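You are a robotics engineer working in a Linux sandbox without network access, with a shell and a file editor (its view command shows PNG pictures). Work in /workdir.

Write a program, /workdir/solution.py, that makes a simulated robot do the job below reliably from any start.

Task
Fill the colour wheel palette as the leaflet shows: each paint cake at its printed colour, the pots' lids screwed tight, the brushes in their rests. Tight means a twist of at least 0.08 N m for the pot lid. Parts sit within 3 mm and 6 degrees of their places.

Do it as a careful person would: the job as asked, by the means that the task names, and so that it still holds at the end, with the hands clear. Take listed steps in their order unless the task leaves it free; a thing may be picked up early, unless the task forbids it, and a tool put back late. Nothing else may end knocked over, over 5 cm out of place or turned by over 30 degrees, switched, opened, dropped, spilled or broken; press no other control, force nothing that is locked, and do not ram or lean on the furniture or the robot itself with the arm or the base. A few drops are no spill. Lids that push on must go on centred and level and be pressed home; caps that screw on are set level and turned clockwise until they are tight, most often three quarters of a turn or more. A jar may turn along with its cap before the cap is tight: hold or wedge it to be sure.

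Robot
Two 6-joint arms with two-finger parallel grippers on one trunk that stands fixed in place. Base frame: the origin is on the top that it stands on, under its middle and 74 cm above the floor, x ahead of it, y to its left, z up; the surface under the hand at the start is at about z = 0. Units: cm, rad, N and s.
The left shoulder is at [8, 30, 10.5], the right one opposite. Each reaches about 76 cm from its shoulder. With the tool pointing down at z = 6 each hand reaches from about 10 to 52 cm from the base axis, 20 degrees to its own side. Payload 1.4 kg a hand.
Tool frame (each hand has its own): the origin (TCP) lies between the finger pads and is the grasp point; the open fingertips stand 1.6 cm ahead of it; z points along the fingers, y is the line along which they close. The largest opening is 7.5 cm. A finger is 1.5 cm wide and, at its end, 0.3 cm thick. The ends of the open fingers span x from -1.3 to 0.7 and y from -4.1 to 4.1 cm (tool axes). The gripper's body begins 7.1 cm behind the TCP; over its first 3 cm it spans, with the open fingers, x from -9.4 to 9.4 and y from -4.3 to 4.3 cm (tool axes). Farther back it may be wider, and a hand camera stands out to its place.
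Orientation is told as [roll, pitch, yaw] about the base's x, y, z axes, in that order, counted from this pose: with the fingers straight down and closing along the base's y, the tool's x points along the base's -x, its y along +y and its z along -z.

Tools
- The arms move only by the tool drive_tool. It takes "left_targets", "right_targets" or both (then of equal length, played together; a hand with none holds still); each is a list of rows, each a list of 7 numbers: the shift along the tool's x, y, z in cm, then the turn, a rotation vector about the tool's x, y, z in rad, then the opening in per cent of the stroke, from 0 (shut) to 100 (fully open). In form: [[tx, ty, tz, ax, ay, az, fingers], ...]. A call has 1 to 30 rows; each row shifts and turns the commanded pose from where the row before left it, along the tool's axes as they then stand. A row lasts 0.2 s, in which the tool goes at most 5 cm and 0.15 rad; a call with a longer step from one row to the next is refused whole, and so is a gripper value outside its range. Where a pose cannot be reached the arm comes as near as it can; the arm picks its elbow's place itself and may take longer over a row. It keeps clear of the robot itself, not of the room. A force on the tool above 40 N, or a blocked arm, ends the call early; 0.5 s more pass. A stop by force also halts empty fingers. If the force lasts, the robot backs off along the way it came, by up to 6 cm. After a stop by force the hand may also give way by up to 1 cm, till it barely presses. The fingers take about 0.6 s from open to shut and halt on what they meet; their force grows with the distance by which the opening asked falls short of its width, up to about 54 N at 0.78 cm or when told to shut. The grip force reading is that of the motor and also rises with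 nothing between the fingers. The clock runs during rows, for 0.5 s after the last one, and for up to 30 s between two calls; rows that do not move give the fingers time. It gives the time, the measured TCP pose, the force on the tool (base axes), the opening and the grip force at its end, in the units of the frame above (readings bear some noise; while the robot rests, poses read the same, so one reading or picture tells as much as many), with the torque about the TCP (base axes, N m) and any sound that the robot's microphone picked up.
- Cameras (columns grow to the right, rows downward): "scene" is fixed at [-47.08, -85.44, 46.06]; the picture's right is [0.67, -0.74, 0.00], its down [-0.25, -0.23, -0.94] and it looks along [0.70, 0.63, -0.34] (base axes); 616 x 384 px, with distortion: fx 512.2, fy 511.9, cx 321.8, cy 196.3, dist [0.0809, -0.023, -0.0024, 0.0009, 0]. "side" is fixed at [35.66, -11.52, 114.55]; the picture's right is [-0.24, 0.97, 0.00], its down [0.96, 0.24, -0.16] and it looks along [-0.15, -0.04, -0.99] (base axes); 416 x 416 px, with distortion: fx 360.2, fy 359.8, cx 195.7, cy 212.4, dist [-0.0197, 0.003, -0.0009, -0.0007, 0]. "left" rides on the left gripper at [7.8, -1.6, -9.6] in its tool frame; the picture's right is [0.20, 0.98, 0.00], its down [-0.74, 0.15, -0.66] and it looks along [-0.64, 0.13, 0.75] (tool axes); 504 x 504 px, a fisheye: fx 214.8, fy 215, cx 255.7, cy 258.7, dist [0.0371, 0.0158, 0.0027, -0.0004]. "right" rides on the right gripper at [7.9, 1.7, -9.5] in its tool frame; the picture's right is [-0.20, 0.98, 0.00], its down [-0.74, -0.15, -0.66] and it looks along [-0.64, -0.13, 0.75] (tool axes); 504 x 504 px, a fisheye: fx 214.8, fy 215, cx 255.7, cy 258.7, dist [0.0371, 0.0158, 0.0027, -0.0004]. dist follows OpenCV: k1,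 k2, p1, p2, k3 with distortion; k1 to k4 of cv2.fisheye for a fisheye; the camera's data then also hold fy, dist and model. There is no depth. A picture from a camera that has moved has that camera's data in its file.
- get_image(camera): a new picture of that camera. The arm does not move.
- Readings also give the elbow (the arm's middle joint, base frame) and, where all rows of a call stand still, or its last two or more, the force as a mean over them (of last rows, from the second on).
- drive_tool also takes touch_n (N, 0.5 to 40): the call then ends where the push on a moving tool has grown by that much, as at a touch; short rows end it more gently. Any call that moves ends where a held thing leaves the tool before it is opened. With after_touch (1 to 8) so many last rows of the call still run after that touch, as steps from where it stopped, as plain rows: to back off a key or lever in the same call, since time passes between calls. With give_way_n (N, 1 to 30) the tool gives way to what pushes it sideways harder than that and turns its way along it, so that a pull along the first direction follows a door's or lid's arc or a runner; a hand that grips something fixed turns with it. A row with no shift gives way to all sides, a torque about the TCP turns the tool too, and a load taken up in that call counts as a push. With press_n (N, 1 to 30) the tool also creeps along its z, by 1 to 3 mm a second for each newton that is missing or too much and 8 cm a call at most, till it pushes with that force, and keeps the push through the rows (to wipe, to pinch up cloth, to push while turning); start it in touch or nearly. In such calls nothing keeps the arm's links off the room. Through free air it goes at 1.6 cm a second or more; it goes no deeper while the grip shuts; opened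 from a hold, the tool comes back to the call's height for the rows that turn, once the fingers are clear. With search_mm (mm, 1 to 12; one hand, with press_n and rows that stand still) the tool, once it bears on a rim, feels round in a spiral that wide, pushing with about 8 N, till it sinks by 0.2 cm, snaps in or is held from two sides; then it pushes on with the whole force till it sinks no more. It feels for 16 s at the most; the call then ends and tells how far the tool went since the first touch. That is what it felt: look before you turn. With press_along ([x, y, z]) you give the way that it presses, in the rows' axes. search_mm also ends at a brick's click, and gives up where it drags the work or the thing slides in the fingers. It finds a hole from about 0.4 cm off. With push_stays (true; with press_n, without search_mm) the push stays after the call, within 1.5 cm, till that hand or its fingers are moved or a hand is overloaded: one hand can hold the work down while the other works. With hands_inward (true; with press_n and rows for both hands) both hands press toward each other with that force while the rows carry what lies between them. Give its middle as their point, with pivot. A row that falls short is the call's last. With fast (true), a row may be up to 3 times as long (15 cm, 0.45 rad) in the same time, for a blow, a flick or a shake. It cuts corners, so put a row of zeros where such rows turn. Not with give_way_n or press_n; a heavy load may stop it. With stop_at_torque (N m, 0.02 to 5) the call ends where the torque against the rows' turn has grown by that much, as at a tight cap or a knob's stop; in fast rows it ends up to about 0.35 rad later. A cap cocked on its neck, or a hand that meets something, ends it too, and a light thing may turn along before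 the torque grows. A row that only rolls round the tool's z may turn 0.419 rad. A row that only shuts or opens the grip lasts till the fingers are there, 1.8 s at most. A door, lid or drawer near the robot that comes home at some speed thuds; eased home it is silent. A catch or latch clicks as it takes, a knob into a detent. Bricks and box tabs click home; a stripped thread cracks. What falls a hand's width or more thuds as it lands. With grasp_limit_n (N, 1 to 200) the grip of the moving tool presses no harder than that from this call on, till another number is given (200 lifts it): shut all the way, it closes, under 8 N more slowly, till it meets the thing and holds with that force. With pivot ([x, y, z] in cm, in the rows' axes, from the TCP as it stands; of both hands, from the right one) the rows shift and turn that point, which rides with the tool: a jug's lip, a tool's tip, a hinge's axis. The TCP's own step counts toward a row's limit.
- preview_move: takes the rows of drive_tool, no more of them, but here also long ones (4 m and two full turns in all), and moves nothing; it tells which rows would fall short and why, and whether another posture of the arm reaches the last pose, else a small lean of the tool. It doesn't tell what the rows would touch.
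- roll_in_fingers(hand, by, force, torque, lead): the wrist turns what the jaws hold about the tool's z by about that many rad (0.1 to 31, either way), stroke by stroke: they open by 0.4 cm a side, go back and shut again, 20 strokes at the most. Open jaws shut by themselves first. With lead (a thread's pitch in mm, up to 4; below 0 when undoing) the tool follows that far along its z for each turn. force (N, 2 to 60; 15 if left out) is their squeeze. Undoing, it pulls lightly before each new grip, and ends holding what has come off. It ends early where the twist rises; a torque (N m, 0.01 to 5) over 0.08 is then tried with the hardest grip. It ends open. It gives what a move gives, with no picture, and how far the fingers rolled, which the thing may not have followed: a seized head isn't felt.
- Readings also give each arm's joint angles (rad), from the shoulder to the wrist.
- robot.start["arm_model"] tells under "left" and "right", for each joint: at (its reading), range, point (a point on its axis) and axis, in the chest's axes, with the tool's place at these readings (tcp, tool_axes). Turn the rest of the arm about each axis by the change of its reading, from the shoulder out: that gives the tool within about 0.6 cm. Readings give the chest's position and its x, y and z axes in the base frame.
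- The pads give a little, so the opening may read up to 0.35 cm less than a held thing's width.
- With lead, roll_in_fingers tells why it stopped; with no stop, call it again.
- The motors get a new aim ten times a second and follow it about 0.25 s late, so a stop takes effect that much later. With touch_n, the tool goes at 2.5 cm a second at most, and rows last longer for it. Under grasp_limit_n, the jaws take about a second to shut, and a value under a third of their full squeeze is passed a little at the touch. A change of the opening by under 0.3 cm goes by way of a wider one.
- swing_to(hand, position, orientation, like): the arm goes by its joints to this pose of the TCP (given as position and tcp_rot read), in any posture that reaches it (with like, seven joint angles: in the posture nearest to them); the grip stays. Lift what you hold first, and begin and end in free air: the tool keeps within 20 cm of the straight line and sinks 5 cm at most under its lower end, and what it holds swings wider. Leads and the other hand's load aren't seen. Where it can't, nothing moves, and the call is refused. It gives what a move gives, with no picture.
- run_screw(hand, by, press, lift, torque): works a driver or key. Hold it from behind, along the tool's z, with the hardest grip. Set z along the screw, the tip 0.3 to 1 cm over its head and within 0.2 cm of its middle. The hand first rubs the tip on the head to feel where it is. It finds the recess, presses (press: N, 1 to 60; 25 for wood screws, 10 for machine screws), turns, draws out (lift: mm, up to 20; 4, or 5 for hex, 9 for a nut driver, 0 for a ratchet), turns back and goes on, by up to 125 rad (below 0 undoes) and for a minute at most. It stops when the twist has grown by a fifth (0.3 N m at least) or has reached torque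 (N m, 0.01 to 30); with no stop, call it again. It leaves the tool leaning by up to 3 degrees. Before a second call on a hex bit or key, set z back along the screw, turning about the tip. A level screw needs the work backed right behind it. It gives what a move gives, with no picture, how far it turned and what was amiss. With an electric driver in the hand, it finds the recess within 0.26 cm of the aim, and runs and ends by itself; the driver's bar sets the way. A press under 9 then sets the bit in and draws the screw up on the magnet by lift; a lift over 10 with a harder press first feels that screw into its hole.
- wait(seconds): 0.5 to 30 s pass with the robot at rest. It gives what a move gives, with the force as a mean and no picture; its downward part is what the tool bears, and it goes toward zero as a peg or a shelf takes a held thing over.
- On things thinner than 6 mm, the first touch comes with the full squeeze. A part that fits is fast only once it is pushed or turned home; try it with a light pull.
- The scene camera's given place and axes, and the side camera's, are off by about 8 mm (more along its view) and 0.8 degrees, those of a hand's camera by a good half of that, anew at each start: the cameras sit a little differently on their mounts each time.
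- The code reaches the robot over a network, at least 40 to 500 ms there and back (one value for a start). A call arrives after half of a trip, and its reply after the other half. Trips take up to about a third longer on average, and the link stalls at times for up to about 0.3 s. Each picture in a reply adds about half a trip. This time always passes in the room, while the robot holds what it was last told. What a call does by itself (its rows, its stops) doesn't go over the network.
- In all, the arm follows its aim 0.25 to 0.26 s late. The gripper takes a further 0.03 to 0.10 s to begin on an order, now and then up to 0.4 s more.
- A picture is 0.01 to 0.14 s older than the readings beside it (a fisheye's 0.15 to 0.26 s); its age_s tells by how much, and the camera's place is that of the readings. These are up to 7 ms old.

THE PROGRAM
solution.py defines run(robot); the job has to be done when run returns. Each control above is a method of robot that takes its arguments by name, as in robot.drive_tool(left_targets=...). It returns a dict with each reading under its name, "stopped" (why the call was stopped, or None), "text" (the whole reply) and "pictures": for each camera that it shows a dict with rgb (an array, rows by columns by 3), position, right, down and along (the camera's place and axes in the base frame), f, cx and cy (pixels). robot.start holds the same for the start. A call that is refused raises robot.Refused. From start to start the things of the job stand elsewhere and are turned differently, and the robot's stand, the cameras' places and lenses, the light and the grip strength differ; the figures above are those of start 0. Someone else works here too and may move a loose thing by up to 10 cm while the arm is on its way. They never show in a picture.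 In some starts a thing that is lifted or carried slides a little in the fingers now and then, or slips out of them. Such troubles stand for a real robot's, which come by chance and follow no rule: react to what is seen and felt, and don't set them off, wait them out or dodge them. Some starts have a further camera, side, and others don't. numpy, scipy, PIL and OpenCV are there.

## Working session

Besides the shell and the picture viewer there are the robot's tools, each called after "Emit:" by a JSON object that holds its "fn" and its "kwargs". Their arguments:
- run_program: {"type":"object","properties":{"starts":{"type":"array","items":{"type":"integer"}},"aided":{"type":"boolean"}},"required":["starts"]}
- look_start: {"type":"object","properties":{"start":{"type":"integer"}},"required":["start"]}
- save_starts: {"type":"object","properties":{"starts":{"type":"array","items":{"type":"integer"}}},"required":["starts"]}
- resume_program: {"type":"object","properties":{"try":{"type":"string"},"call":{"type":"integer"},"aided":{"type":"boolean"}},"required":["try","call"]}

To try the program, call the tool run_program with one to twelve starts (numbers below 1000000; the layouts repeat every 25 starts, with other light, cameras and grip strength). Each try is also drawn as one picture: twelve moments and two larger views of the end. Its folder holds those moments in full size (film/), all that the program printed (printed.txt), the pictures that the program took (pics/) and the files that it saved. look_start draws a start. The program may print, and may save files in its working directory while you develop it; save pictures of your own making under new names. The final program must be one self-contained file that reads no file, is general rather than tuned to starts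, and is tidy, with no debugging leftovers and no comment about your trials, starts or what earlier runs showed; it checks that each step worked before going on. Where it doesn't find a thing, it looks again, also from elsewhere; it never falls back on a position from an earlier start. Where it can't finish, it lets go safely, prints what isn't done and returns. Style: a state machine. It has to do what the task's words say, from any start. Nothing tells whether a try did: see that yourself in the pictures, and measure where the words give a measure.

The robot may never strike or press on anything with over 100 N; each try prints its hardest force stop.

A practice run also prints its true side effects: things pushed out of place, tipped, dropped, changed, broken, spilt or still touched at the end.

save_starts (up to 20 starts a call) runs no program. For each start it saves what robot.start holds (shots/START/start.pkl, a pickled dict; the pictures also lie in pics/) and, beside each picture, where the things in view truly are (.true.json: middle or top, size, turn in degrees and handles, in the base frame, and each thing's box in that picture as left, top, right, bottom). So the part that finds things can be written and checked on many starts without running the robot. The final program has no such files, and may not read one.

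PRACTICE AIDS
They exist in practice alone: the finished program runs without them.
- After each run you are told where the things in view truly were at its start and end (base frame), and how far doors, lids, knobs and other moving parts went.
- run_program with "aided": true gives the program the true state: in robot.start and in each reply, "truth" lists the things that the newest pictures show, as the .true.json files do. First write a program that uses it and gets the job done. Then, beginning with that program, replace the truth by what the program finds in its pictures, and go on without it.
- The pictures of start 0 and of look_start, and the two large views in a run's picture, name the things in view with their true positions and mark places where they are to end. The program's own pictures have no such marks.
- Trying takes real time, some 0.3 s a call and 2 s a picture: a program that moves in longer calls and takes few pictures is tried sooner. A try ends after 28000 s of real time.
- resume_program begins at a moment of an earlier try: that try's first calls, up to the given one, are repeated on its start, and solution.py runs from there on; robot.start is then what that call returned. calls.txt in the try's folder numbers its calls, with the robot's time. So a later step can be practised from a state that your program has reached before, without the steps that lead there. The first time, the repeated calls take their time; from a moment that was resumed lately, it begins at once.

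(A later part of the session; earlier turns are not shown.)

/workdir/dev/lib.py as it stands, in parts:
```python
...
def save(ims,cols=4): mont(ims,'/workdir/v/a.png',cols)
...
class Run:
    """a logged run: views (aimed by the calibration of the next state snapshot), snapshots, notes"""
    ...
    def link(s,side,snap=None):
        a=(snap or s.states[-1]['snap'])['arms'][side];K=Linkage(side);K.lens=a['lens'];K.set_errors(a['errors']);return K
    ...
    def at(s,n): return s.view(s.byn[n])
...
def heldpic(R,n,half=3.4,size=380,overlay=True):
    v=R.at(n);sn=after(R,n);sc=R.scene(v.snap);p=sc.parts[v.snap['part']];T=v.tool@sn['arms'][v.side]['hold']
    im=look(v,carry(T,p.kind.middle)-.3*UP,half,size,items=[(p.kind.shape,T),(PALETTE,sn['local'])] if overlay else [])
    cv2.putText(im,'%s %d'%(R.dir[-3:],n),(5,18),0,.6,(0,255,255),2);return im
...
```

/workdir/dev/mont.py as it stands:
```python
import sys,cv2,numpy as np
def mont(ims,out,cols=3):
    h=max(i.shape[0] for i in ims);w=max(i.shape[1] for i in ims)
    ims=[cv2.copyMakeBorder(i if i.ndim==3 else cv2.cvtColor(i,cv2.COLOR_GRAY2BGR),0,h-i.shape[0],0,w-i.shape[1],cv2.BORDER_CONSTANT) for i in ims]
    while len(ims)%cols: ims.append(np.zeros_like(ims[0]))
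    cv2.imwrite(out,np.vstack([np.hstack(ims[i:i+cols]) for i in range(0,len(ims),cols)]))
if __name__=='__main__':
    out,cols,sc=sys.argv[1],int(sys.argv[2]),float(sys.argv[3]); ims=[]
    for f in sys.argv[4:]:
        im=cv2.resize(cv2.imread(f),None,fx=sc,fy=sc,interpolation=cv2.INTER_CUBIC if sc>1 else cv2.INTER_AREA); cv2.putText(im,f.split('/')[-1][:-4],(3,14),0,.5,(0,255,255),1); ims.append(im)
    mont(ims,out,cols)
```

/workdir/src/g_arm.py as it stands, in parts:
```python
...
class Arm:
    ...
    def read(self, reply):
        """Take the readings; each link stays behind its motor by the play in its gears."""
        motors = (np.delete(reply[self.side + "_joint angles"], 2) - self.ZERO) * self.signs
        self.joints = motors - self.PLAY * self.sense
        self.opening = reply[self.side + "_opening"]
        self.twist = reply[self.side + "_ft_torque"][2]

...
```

```bash
cd /workdir/dev && python - <<'E'
import glob,re,numpy as np
F={}
for d in sorted(glob.glob('/workdir/runs/01[789]_start*')):
    st=None
    try: L=open(d+'/trace.txt').read().split('\n')
    except: continue
    for i,l in enumerate(L):
        w=l.split()
        if len(w)>2 and not l.split(' ',2)[2].startswith(' '): st=w[2]
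        if 'verdict' in l:
            last=st=='inspect' or not any('verdict' in x for x in L[i+1:i+3])
            k=w[3] if w[3] in('dish','sponge','brush','pot','lid') else 'cake'
            if last and int(w[6])>0:
                F.setdefault((k,st),[]).append(float(w[5]))
                if float(w[5])<.47: print(d[-12:],st,l[:110])
for k in sorted(F): print(k,len(F[k]),np.percentile(F[k],[0,5,20,50]).round(2))
E
sed -n '/^5[0-9][0-9] /,$p' ../runs/019_start168/trace.txt | grep -v "load\|choose" | sed -n '/plan lid/,$p' | cut -c1-150 | head -75
```

```text
017_start113 check 184 282    verdict green 0.62 0.46 2 None
017_start113 inspect 528 874    verdict green 0.62 0.45 3 None
017_start122 inspect 520 942    verdict blue 0.61 0.46 3 None
017_start131 inspect 1077 1696    verdict sponge 0.59 0.42 1 None
017_start131 inspect 1077 1696    verdict pot 0.29 0.18 1 None
019_start170 seek 402 941    verdict black 0.57 0.41 12 None
('brush', 'check') 31 [0.56 0.56 0.6  0.64]
('brush', 'inspect') 26 [0.56 0.56 0.59 0.66]
('cake', 'check') 230 [0.46 0.54 0.57 0.62]
('cake', 'inspect') 199 [0.45 0.56 0.64 0.7 ]
('cake', 'seek') 1 [0.41 0.41 0.41 0.41]
('dish', 'check') 19 [0.61 0.61 0.63 0.67]
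('dish', 'inspect') 15 [0.58 0.58 0.6  0.63]
('lid', 'check') 30 [0.57 0.6  0.63 0.65]
('pot', 'check') 40 [0.54 0.55 0.62 0.65]
('pot', 'inspect') 7 [0.18 0.31 0.6  0.62]
('sponge', 'check') 15 [0.62 0.62 0.68 0.77]
('sponge', 'inspect') 14 [0.42 0.6  0.76 0.76]
569 749    plan lid right final True cost 4.0 pitch 10 [ 39.117 -30.091   0.75 ] 
569 749 reach lid right
572 752 grasp lid right
574 756    settle [ 0.014 -0.08  -0.054] -> [ 0.014 -0.08  -0.054 -0.     0.     0.005] 0
576 758    opening 4.14 [-0.02   0.    -0.019  0.    -0.     0.   ]
576 758 carry lid right
578 763 align lid right
579 763    palette [ 0.013  0.045  0.08  -0.005  0.001 -0.002] [-0.181  0.147  1.845 -0.001 -0.018  0.001]
582 767    settle [-0.049  0.263 -0.091] -> [-0.031 -0.02  -0.097 -0.002 -0.004  0.059] 2
583 767    palette [-0.028 -0.031  0.1   -0.005  0.003  0.001] [-0.035 -0.069  1.252 -0.004  0.032  0.058]
583 767 insert lid right
586 771 align lid right
587 771    palette [ 0.015  0.05   0.077 -0.003  0.002  0.005] [-0.174  0.044  1.405  0.021  0.045  0.054]
587 771 insert lid right
590 775 align lid right
591 775    palette [-0.016 -0.025  0.084 -0.001  0.003 -0.002] [-0.09  -0.029  1.334  0.034  0.053  0.056]
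595 779    settle [-0.414  0.125 -0.171] -> [-0.339  0.131 -0.064  0.005  0.005  0.024] 3
596 779    palette [-0.141  0.07   0.172 -0.002  0.005 -0.007] [-0.189  0.061  1.135  0.004  0.004  0.031]
599 783    settle [-0.363  0.103 -0.164] -> [-0.354  0.066 -0.174  0.002 -0.01   0.028] 3
600 783    palette [ 0.078 -0.114  0.133 -0.003  0.005  0.01 ] [-0.176  0.035  1.144  0.    -0.034  0.017]
603 787    settle [-0.35   0.078 -0.156] -> [-0.272  0.129 -0.099 -0.006 -0.044  0.027] 3
604 787    palette [-0.078 -0.011  0.153 -0.002  0.005  0.002] [-0.254  0.052  1.211 -0.004 -0.035  0.025]
607 791    settle [-0.429  0.096 -0.089] -> [-0.412  0.142 -0.187 -0.012 -0.021  0.09 ] 3
608 791    palette [ 0.059 -0.07   0.119 -0.002  0.005  0.001] [-0.21   0.066  1.174 -0.013 -0.022  0.09 ]
612 795    settle [-0.261  0.029 -0.236] -> [-0.245 -0.005 -0.011 -0.004  0.01   0.089] 3
613 795    palette [ 0.02   0.127  0.151 -0.003  0.005 -0.003] [ 0.048  0.072  1.167 -0.005  0.01   0.091]
617 800    settle [-0.334  0.108 -0.138] -> [-0.238  0.126 -0.104  0.006 -0.004  0.134] 3
618 800    palette [-0.04  -0.043  0.099 -0.001  0.005 -0.002] [-0.058  0.013  1.254  0.006  0.033  0.136]
622 805    settle [-0.359  0.062  0.011] -> [-0.228  0.123 -0.087  0.003  0.004  0.138] 3
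623 805    palette [-0.131 -0.071  0.108 -0.001  0.006  0.003] [-0.212  0.005  1.245  0.003  0.007  0.135]
627 810    settle [-0.379  0.078 -0.018] -> [-0.332  0.045 -0.014 -0.011  0.008 -0.031] 3
627 810    !! Setback('it does not come to rest over its place') 
627 810 recover lid right
628 811 rethink lid right
628 811 carry lid right
630 814 align lid right
631 814    palette [ 0.264  0.164  0.125 -0.002  0.002 -0.006] [ 0.258  0.495  1.873  0.003 -0.046 -0.001]
635 820    settle [0.251 0.574 0.495] -> [ 0.289  0.367  0.441 -0.002 -0.02  -0.107] 3
636 820    palette [-0.056  0.101 -0.001 -0.005 -0.001 -0.006] [ 0.409  0.351  1.874  0.001 -0.025 -0.101]
640 824    settle [0.3   0.188 0.56 ] -> [ 0.342  0.055  0.571  0.003 -0.012  0.09 ] 3
641 824    palette [ 0.077 -0.162  0.011 -0.004  0.     0.011] [ 0.458 -0.01   1.975  0.001  0.028  0.079]
645 829    settle [0.175 0.022 0.751] -> [ 0.146  0.007  0.602  0.    -0.021  0.001] 3
646 829    palette [-0.037  0.007 -0.012 -0.006  0.001 -0.001] [ 0.335 -0.021  1.935 -0.001 -0.024  0.002]
650 834    settle [0.211 0.03  0.683] -> [ 0.238 -0.049  0.634  0.002  0.005  0.009] 3
651 834    palette [ 0.05  -0.024 -0.001 -0.006  0.001 -0.001] [ 0.451 -0.016  1.932  0.002  0.004  0.01 ]
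655 839    settle [0.171 0.079 0.715] -> [ 0.269  0.1    0.667 -0.001 -0.009  0.046] 3
656 839    palette [-0.077 -0.03   0.036 -0.005  0.002  0.004] [ 0.417 -0.019  1.937 -0.002 -0.008  0.042]
660 844    settle [ 0.149 -0.058  0.672] -> [ 0.275  0.011  0.634 -0.    -0.007 -0.036] 3
661 844    palette [-0.004  0.08   0.027 -0.005  0.002 -0.003] [ 0.473  0.033  1.868 -0.001 -0.046 -0.032]
665 849    settle [ 0.362 -0.061  0.577] -> [ 0.369  0.097  0.573  0.009 -0.006  0.019] 3
666 849    palette [-0.022 -0.133  0.    -0.005 -0.     0.004] [ 0.596 -0.013  1.916  0.01  -0.005  0.015]
670 854    settle [ 0.322 -0.024  0.699] -> [ 0.346  0.059  0.645 -0.    -0.018 -0.01 ] 3
670 854    !! Setback('it does not come to rest over its place') 
670 854 recover lid right
671 855 rethink lid right
671 855 carry lid right
673 858 align lid right
674 858    palette [ 0.175  0.195  0.01   0.    -0.002 -0.006] [-0.696  0.238  1.963  0.009  0.045  0.008]
678 863    settle [-0.87   0.116  0.554] -> [-0.527  0.196  0.548  0.017  0.013  0.132] 3
679 863    palette [ 0.054 -0.099 -0.047 -0.002 -0.003  0.008] [-0.326  0.167  1.844  0.02  -0.007  0.124]
683 868    settle [-0.427  0.175  0.494] -> [-0.4    0.236  0.551 -0.002  0.016 -0.103] 3
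684 868    palette [-0.091  0.076 -0.057 -0.004 -0.003 -0.009] [-0.202  0.237  1.88  -0.     0.015 -0.095]
688 873    settle [-0.22  -0.036  0.566] -> [-0.245  0.001  0.548  0.002  0.    -0.044] 3
689 873    palette [ 0.035 -0.06  -0.085 -0.002 -0.004  0.005] [-0.125  0.011  1.895  0.001  0.011 -0.049]
693 877    settle [-0.114  0.025  0.01 ] -> [-0.169  0.033 -0.174 -0.001  0.002 -0.037] 3
694 877    palette [-0.023 -0.036 -0.079 -0.003 -0.004 -0.002] [ 0.057  0.044  1.106  0.001  0.002 -0.035]
697 880    settle [-0.109  0.054 -0.194] -> [ 0.01   0.05  -0.116  0.004 -0.001 -0.039] 3
698 880    palette [ 0.025  0.168  0.013 -0.002 -0.002 -0.004] [ 0.041  0.031  1.106  0.001  0.001 -0.034]
698 880 insert lid right
699 882 screw lid right
707 902    settle [-0.295  0.381 -0.868] -> [ 0.08   0.243 -0.487  0.006 -0.002  0.071] 1
721 933    settle [-0.322  0.454 -0.896] -> [ 0.063  0.099 -0.099 -0.009 -0.008  0.064] 3
733 961    settle [-0.384  0.056 -0.229] -> [ 0.012  0.206 -0.323  0.005 -0.009  0.023] 1
736 967    turned 9.2 0.67
736 967 release lid right
```

```bash
cd /workdir/dev && cat > t71.py <<'E'
from lib import *
R=Run('019_start168');K=R.link('right')
for x in R.notes:
    if 591<=x['n']<=602 or 630<=x['n']<=650 or 686<=x['n']<=697:
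        r=R.calls[x['n']][2];print(x['n'],'q',x['q'][:5].round(3),'dq',((x['q']-x['q0'])*1000).round().astype(int),'aim-q',((x['aim']-x['q'])*1000).round().astype(int),r['right_position'],r['right_wrist_force'])
print(x['leads'])
v=R.at(641);save([(255*(np.clip(v.pic['rgb'][:,:,::-1],0,255)/255)**.7).astype('u1').copy(),heldpic(R,641,4,504),heldpic(R,608,4,504)],3)
E
python t71.py
```

```text
592 q [ 0.271  0.548  1.269  1.258 -0.127] dq [-10 -62 104 -94 -11  48] aim-q [ -7 -28   7 -14 -23  18] [45.12, -20.75, 8.4] [5.2, 0.6, 0.9]
593 q [ 0.271  0.548  1.269  1.266 -0.14 ] dq [  0   0   0   8 -13 -77] aim-q [ -4 -32   4 -12 -29 -17] [45.18, -20.69, 8.4] [5.5, 1.5, 0.1]
594 q [ 0.271  0.545  1.272  1.272 -0.145] dq [  0  -3   3   6  -5 -47] aim-q [ -4 -30   1 -10 -32 -22] [45.15, -20.73, 8.42] [5.1, 1.3, 0.7]
595 q [ 0.269  0.543  1.272  1.258 -0.138] dq [ -2  -2   0 -14   7  99] aim-q [ -2 -30   4 -21 -21  21] [45.09, -20.69, 8.48] [4.9, 0.1, 0.3]
597 q [ 0.267  0.543  1.272  1.265 -0.148] dq [ -2   0   0   7 -10 -64] aim-q [ -2 -34   4 -13 -34 -21] [45.2, -20.73, 8.51] [4.5, 1.0, 0.5]
598 q [ 0.266  0.538  1.281  1.24  -0.14 ] dq [ -1  -5   9 -25   8 124] aim-q [ -3 -30  -5 -14 -24  17] [45.11, -20.64, 8.5] [5.6, 0.4, 1.8]
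599 q [ 0.264  0.534  1.286  1.244 -0.148] dq [ -2  -4   5   4  -8 -61] aim-q [ -2 -31  -1 -10 -35 -20] [45.11, -20.7, 8.52] [3.5, 1.5, -0.4]
601 q [ 0.264  0.534  1.285  1.252 -0.155] dq [  0   0  -1   8  -7 -60] aim-q [ -4 -35   5 -14 -41 -20] [45.13, -20.71, 8.51] [1.1, 0.1, -1.7]
602 q [ 0.264  0.529  1.292  1.231 -0.147] dq [  0  -5   7 -21   8 110] aim-q [ -4 -30  -3 -16 -26  19] [45.06, -20.66, 8.52] [4.8, 0.0, 0.3]
630 q [0.255 0.511 1.292 1.149 0.025] dq [-14  -7  15 -96 170 995] aim-q [ -7 -26   3  -6  10  13] [45.12, -20.1, 9.28] [5.4, 1.8, 0.0]
632 q [0.25  0.545 1.243 1.186 0.007] dq [ -5  33 -48  37 -18 -19] aim-q [-13  31 -24  27 -12 -16] [45.29, -20.01, 9.22] [-6.3, -1.2, 0.0]
633 q [ 0.25   0.546  1.243  1.189 -0.007] dq [   0    1    0    3  -14 -126] aim-q [ -2  30 -14  22  -3 -15] [45.3, -20.31, 9.22] [-5.0, -0.5, 0.3]
634 q [ 0.25   0.546  1.241  1.191 -0.016] dq [  0   0  -2   2  -9 -54] aim-q [ -2  33 -12  23  -8 -18] [45.35, -20.39, 9.22] [-3.6, -1.2, 0.5]
635 q [0.25  0.552 1.234 1.195 0.046] dq [  0   6  -7   4  62 298] aim-q [-2 32 -7  6 23 17] [45.36, -20.12, 9.2] [-5.6, -1.9, 1.5]
637 q [0.245 0.564 1.216 1.207 0.021] dq [  -5   12  -18   12  -25 -104] aim-q [ -9  31  -6  17 -19 -21] [45.48, -20.29, 9.22] [-5.5, -0.9, 2.1]
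638 q [0.246 0.564 1.215 1.209 0.016] dq [  1   0  -1   2  -5 -35] aim-q [ -4  42 -11  26 -10 -21] [45.49, -20.31, 9.21] [-5.3, -1.7, 2.6]
639 q [0.246 0.571 1.204 1.217 0.011] dq [  0   7 -11   8  -5 -37] aim-q [ -3  39  -1  21 -10 -14] [45.54, -20.42, 9.2] [-5.8, -1.3, 2.7]
640 q [0.246 0.572 1.203 1.217 0.009] dq [  0   1  -1   0  -2 -16] aim-q [ -3  47 -11  31 -13 -17] [45.54, -20.42, 9.19] [-5.2, -1.2, 2.5]
642 q [0.246 0.503 1.307 1.128 0.027] dq [  0 -68 103 -89  18  80] aim-q [ -3  -9   5 -10   8  18] [45.33, -20.5, 9.2] [4.6, 0.6, 4.0]
643 q [0.246 0.506 1.307 1.128 0.027] dq [0 2 0 0 0 6] aim-q [-3 52  0 28  1  4] [45.31, -20.47, 9.14] [-0.9, -0.7, 7.2]
644 q [0.246 0.506 1.306 1.13  0.027] dq [ 0  0 -1  2  0 -4] aim-q [ -3  54   1  27   1 -22] [45.3, -20.45, 9.13] [-2.9, -0.3, 5.9]
645 q [0.246 0.508 1.306 1.13  0.027] dq [ 0  2  0  0  0 -5] aim-q [ -3  53   0  29   1 -18] [45.31, -20.46, 9.13] [-2.3, -0.2, 6.2]
647 q [0.246 0.518 1.288 1.144 0.026] dq [  0  10 -17  14  -1   2] aim-q [ -3  47  -6  22 -24  20] [45.37, -20.42, 9.11] [-5.1, -1.2, 4.5]
648 q [0.245 0.529 1.271 1.158 0.024] dq [ -1  11 -17  14  -2  -5] aim-q [ -2  44   7  17 -14 -17] [45.42, -20.45, 9.12] [-4.7, -1.0, 4.5]
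649 q [0.245 0.538 1.26  1.168 0.024] dq [  0   9 -11  10   0   8] aim-q [ -3  46   1  20 -16  15] [45.44, -20.4, 9.13] [-3.7, -1.3, 4.9]
650 q [0.243 0.545 1.248 1.179 0.021] dq [ -2   7 -12  11  -3 -14] aim-q [ -1  46   2  18 -13  -9] [45.5, -20.45, 9.15] [-6.0, -1.0, 4.4]
686 q [0.225 0.541 1.251 1.272 0.165] dq [ 1  2 -4 13  7 54] aim-q [ -4  50   9 -24  37  22] [44.99, -20.38, 9.07] [-6.4, -0.9, 6.7]
687 q [0.225 0.543 1.25  1.282 0.175] dq [ 0  2 -1 10 10 71] aim-q [ -3  50   6 -21  38  17] [45.01, -20.35, 9.07] [-6.0, -1.8, 7.0]
688 q [0.225 0.546 1.244 1.275 0.165] dq [  0   3  -6  -7 -10 -76] aim-q [ -3  48  11 -36  26 -21] [45.03, -20.38, 9.09] [-6.4, -0.1, 6.2]
690 q [0.225 0.543 1.271 1.238 0.165] dq [  0  -2  27 -37   0 -47] aim-q [ -4 -13  11 -27  32 -23] [45.17, -20.49, 8.56] [2.5, 3.3, 2.0]
691 q [0.225 0.543 1.272 1.238 0.168] dq [ 0  0  1  0  3 17] aim-q [ -3   0   4 -13  33  16] [45.17, -20.46, 8.47] [1.1, 0.5, 2.1]
692 q [0.227 0.543 1.274 1.238 0.17 ] dq [ 2  0  2  0  2 10] aim-q [ -5   0   3 -13  32  12] [45.16, -20.41, 8.43] [1.0, 1.6, 1.2]
693 q [0.227 0.543 1.278 1.237 0.172] dq [ 0  0  4 -1  2  9] aim-q [ -3   0   1 -12  36  16] [45.17, -20.42, 8.4] [1.7, 0.5, 1.9]
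695 q [0.227 0.541 1.278 1.237 0.172] dq [ 0 -2  0  0  0  4] aim-q [ -3 -16   5 -13  34  13] [45.16, -20.38, 8.41] [2.1, 1.3, 0.4]
696 q [0.227 0.541 1.278 1.237 0.172] dq [ 0  0  0  0  0 -5] aim-q [ -3 -17   5 -13  34 -18] [45.16, -20.45, 8.42] [4.9, 2.7, 1.6]
697 q [0.225 0.541 1.278 1.235 0.173] dq [-2  0  0 -2  1  3] aim-q [ -1 -17   5 -11  33  15] [45.18, -20.47, 8.41] [4.3, 2.0, 1.7]
[[-0.008 -0.016 -0.011 -0.021 -0.018 -0.009]
 [ 0.015  0.027  0.01   0.024  0.022  0.018]]
```

View /workdir/v/a.png

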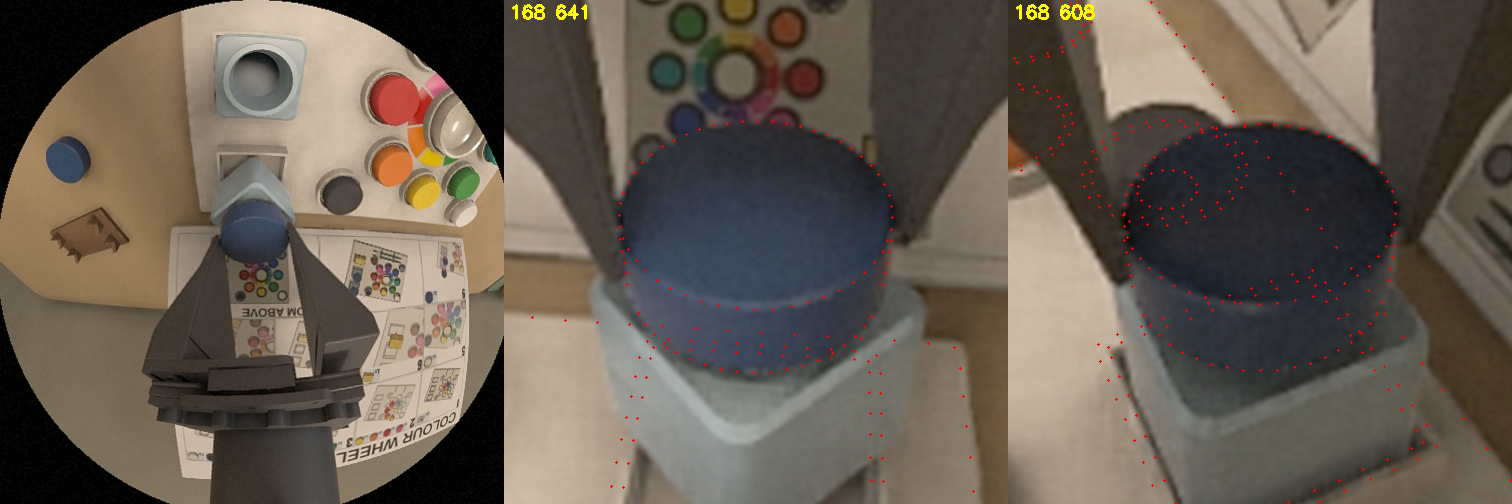

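```bash
cd /workdir; wc -l src/*; cat build.sh; ls runs | tail -5; cat dev/hooks.py
```

```text
   101 src/a_head.py
   162 src/b_shapes.py
   173 src/c_models.py
   209 src/d_vision.py
   142 src/e_kinematics.py
   173 src/f_paths.py
   217 src/g_arm.py
   103 src/h_finding.py
   240 src/i_parts.py
   150 src/i_z_fallen.py
    91 src/j_scene.py
   198 src/k_plans.py
   720 src/m_job.py
  2679 total
#!/bin/sh
cd /workdir; cat src/[a-z]_*.py > solution.py
[ "$1" = dev ] && cat dev/hooks.py >> solution.py
python -c "import ast;ast.parse(open('/workdir/solution.py').read())"; wc -l solution.py
019_start162
019_start165
019_start166
019_start168
019_start170


import pickle as _pk, time as _tm, traceback as _tb, copy as _cp
class Logged:
    def __init__(s,r): s._r=r; s.log=[]; s.start=r.start; s.Refused=r.Refused; s.n=0; s.t=0; s.log.append(('start',{},s._cl(r.start)))
    def _cl(s,r): return {k:(v if k!='pictures' else {c:{a:b for a,b in p.items() if a!='rgb'} for c,p in v.items()}) for k,v in r.items()}
    def __getattr__(s,n):
        f=getattr(s._r,n)
        def g(**kw):
            t=_tm.time(); r=f(**kw); s.n+=1; s.t=r.get('time_s',s.t); s.log.append((n,kw,s._cl(r)|{'real':_tm.time()-t,'at':t,'n':s.n})); return r
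        return g
def _snap(job):
    def pl(x):
        if isinstance(x,Kind): return ('kind',[k for k in 'CAKE DISH SPONGE BRUSH POT LID'.split() if globals()[k] is x][0])
        if isinstance(x,Arm): return ('arm',x.side)
        return x
    ob=lambda o:None if o is None else {k:(_cp.deepcopy(pl(v)) if k!='under' else None) for k,v in o.__dict__.items()}
    sc=job.scene
    return dict(palette=sc.palette,leaflet=sc.leaflet,stand=sc.stand,cleared=list(sc.cleared),parts=[ob(p) for p in sc.parts],spots=[ob(s) for s in sc.spots],
        arms={s:{k:_cp.deepcopy(pl(v)) for k,v in a.__dict__.items() if k not in('robot','nominal','linkage') and not callable(v)}|dict(lens=a.linkage.lens,errors=a.linkage.errors) for s,a in job.arms.items()},
        arm=job.arm.side,part=None if job.part is None else sc.parts.index(job.part),spot=ob(job.spot),spot_i=sc.spots.index(job.spot) if job.spot in sc.spots else None,move=ob(job.move),local=job.palette,taken=job.taken,misses=job.misses,looks=job.looks,
        points=job.points if _snap.first else None,unseen=None if job.unseen is None else job.unseen.astype('f2'))
_snap.first=True
_STATES='find_palette calibrate find_leaflet take_stock search choose_part reach grasp carry align insert release set_down check screw recover finish rethink inspect regain_palette'.split()+['drag','seek']
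def run(robot):
    robot=Logged(robot);job=Job(robot);t=_tm.time();tr=open('trace.txt','w')
    def T(*a): print(robot.n,round(robot.t),*a,file=tr,flush=True)
    globals()['_T']=T
    np.set_printoptions(precision=3,suppress=True,linewidth=200)
    for name in _STATES:
        def wrap(name=name,f=getattr(job,name)):
            robot.log.append(('state',dict(name=name,n=robot.n,snap=_snap(job)),None));_snap.first=job.points is None
            T(name,job.part and job.part.name,job.arm.side)
            try: r=f()
            except Exception as e: T('   !!',repr(e),'' if isinstance(e,Setback) else _tb.format_exc());raise
            if name=='choose_part' and r==job.reach and isinstance(job.move,Drag): T('   drag',job.part.name,job.move.arm.side,round(job.move.cost,1),job.move.shift,job.move.tool[:3,2],job.spot.middle)
            elif name=='choose_part' and r==job.reach: T('   plan',job.part.name,job.move.arm.side,'final',job.move.final,'cost',round(job.move.cost,1),'pitch',round(math.degrees(math.asin((flat(0,0,0,-job.move.way)@job.move.grip)[0,2]))),job.spot.middle,'tilt %d>%d'%(math.degrees(tilt_of(job.move.source)),math.degrees(tilt_of(job.move.goal))) if job.spot.fallen else '')
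            if name=='grasp': T('   opening',job.arm.opening,between(inv(job.move.grip),job.arm.hold))
            return r
        setattr(job,name,wrap)
    look=Arm.look
    def lk(arm):
        v=look(arm);robot.log.append(('view',dict(side=arm.side,joints=arm.joints,opening=arm.opening,hold=_cp.deepcopy(arm.hold) if arm.kind else None,n=robot.n),None));return v
    Arm.look=lk
    drive=Arm.drive
    def dr(arm,rows,**k):
        q0=arm.joints
        try: return drive(arm,rows,**k)
        finally: robot.log.append(('note',dict(side=arm.side,q0=q0,q=arm.joints,aim=arm.aim,sense=arm.sense,leads=arm.leads.copy(),n=robot.n),None))
    Arm.drive=dr
    settle=Arm.settle
    def st(arm,goal,point,*a,**k):
        b=between(goal,arm.tool@point);n=robot.n;settle(arm,goal,point,*a,**k);T('   settle',b[:3],'->',between(goal,arm.tool@point),robot.n-n)
    Arm.settle=st
    tl=job.turn_lid
    def turn_lid(*a):
        r=tl(*a);T('   turned',round(job.part.turned,1),job.arm.twist);return r
    job.turn_lid=turn_lid
    cf,tn=job.confirm,job.take_note
    def confirm(s,v):
        a=s.score;r=cf(s,v);T('   suspect %.2f>%.2f tilt %d'%(a,s.score,math.degrees(tilt_of(s.place))),carry(s.place,job.part.kind.middle));return r
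    def take_note(p):
        part=job.part;r=tn(p);m=carry(p,part.kind.middle)
        t=[t for n,kw,x in robot.log[-40:] if n=='get_image' for t in x.get('truth',[]) if t['name'].startswith(dict(dish='mixing',pot='water').get(part.name,part.name))]
        t=t and min(t,key=lambda t:norm(np.array(t['centre'])-m))
        T('   found',part.name,m,'tilt %d'%math.degrees(tilt_of(p)),'seated' if part.seated else '',t and ('true',np.round(t['centre'],1),t.get('tilt')));return r
    job.confirm,job.take_note=confirm,take_note
    sl,sp,ex=job.see_load,job.see_palette,job.examine
    def see_load(view):
        h=job.taken;r=sl(view);T('   load',r,between(h,job.arm.hold));return r
    def see_palette(view,*a):
        p=job.scene.palette;r=sp(view,*a);T('   palette',None if r is None else between(p,r),'' if job.arm.kind is None or r is None else between(r@job.part.seat@job.move.turn,view.tool@job.arm.hold));return r
    def examine(part):
        r=ex(part);T('   verdict',part.name,'%.2f %.2f'%(r[0].share,r[0].merit),r[2],r[1] and ('%.2f'%r[1].merit,between(part.seat,r[1].place)));return r
    job.see_load,job.see_palette,job.examine=see_load,see_palette,examine
    try:
        if '_prepare' in globals(): _prepare(job)
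        job.run()
    except Exception: _tb.print_exc()
    finally:
        _pk.dump(robot.log,open('log.pkl','wb'))
        print('real',round(_tm.time()-t),'cpu',round(_tm.process_time()),'calls',robot.n,'pics',sum(n=='get_image' for n,_,_ in robot.log))
```

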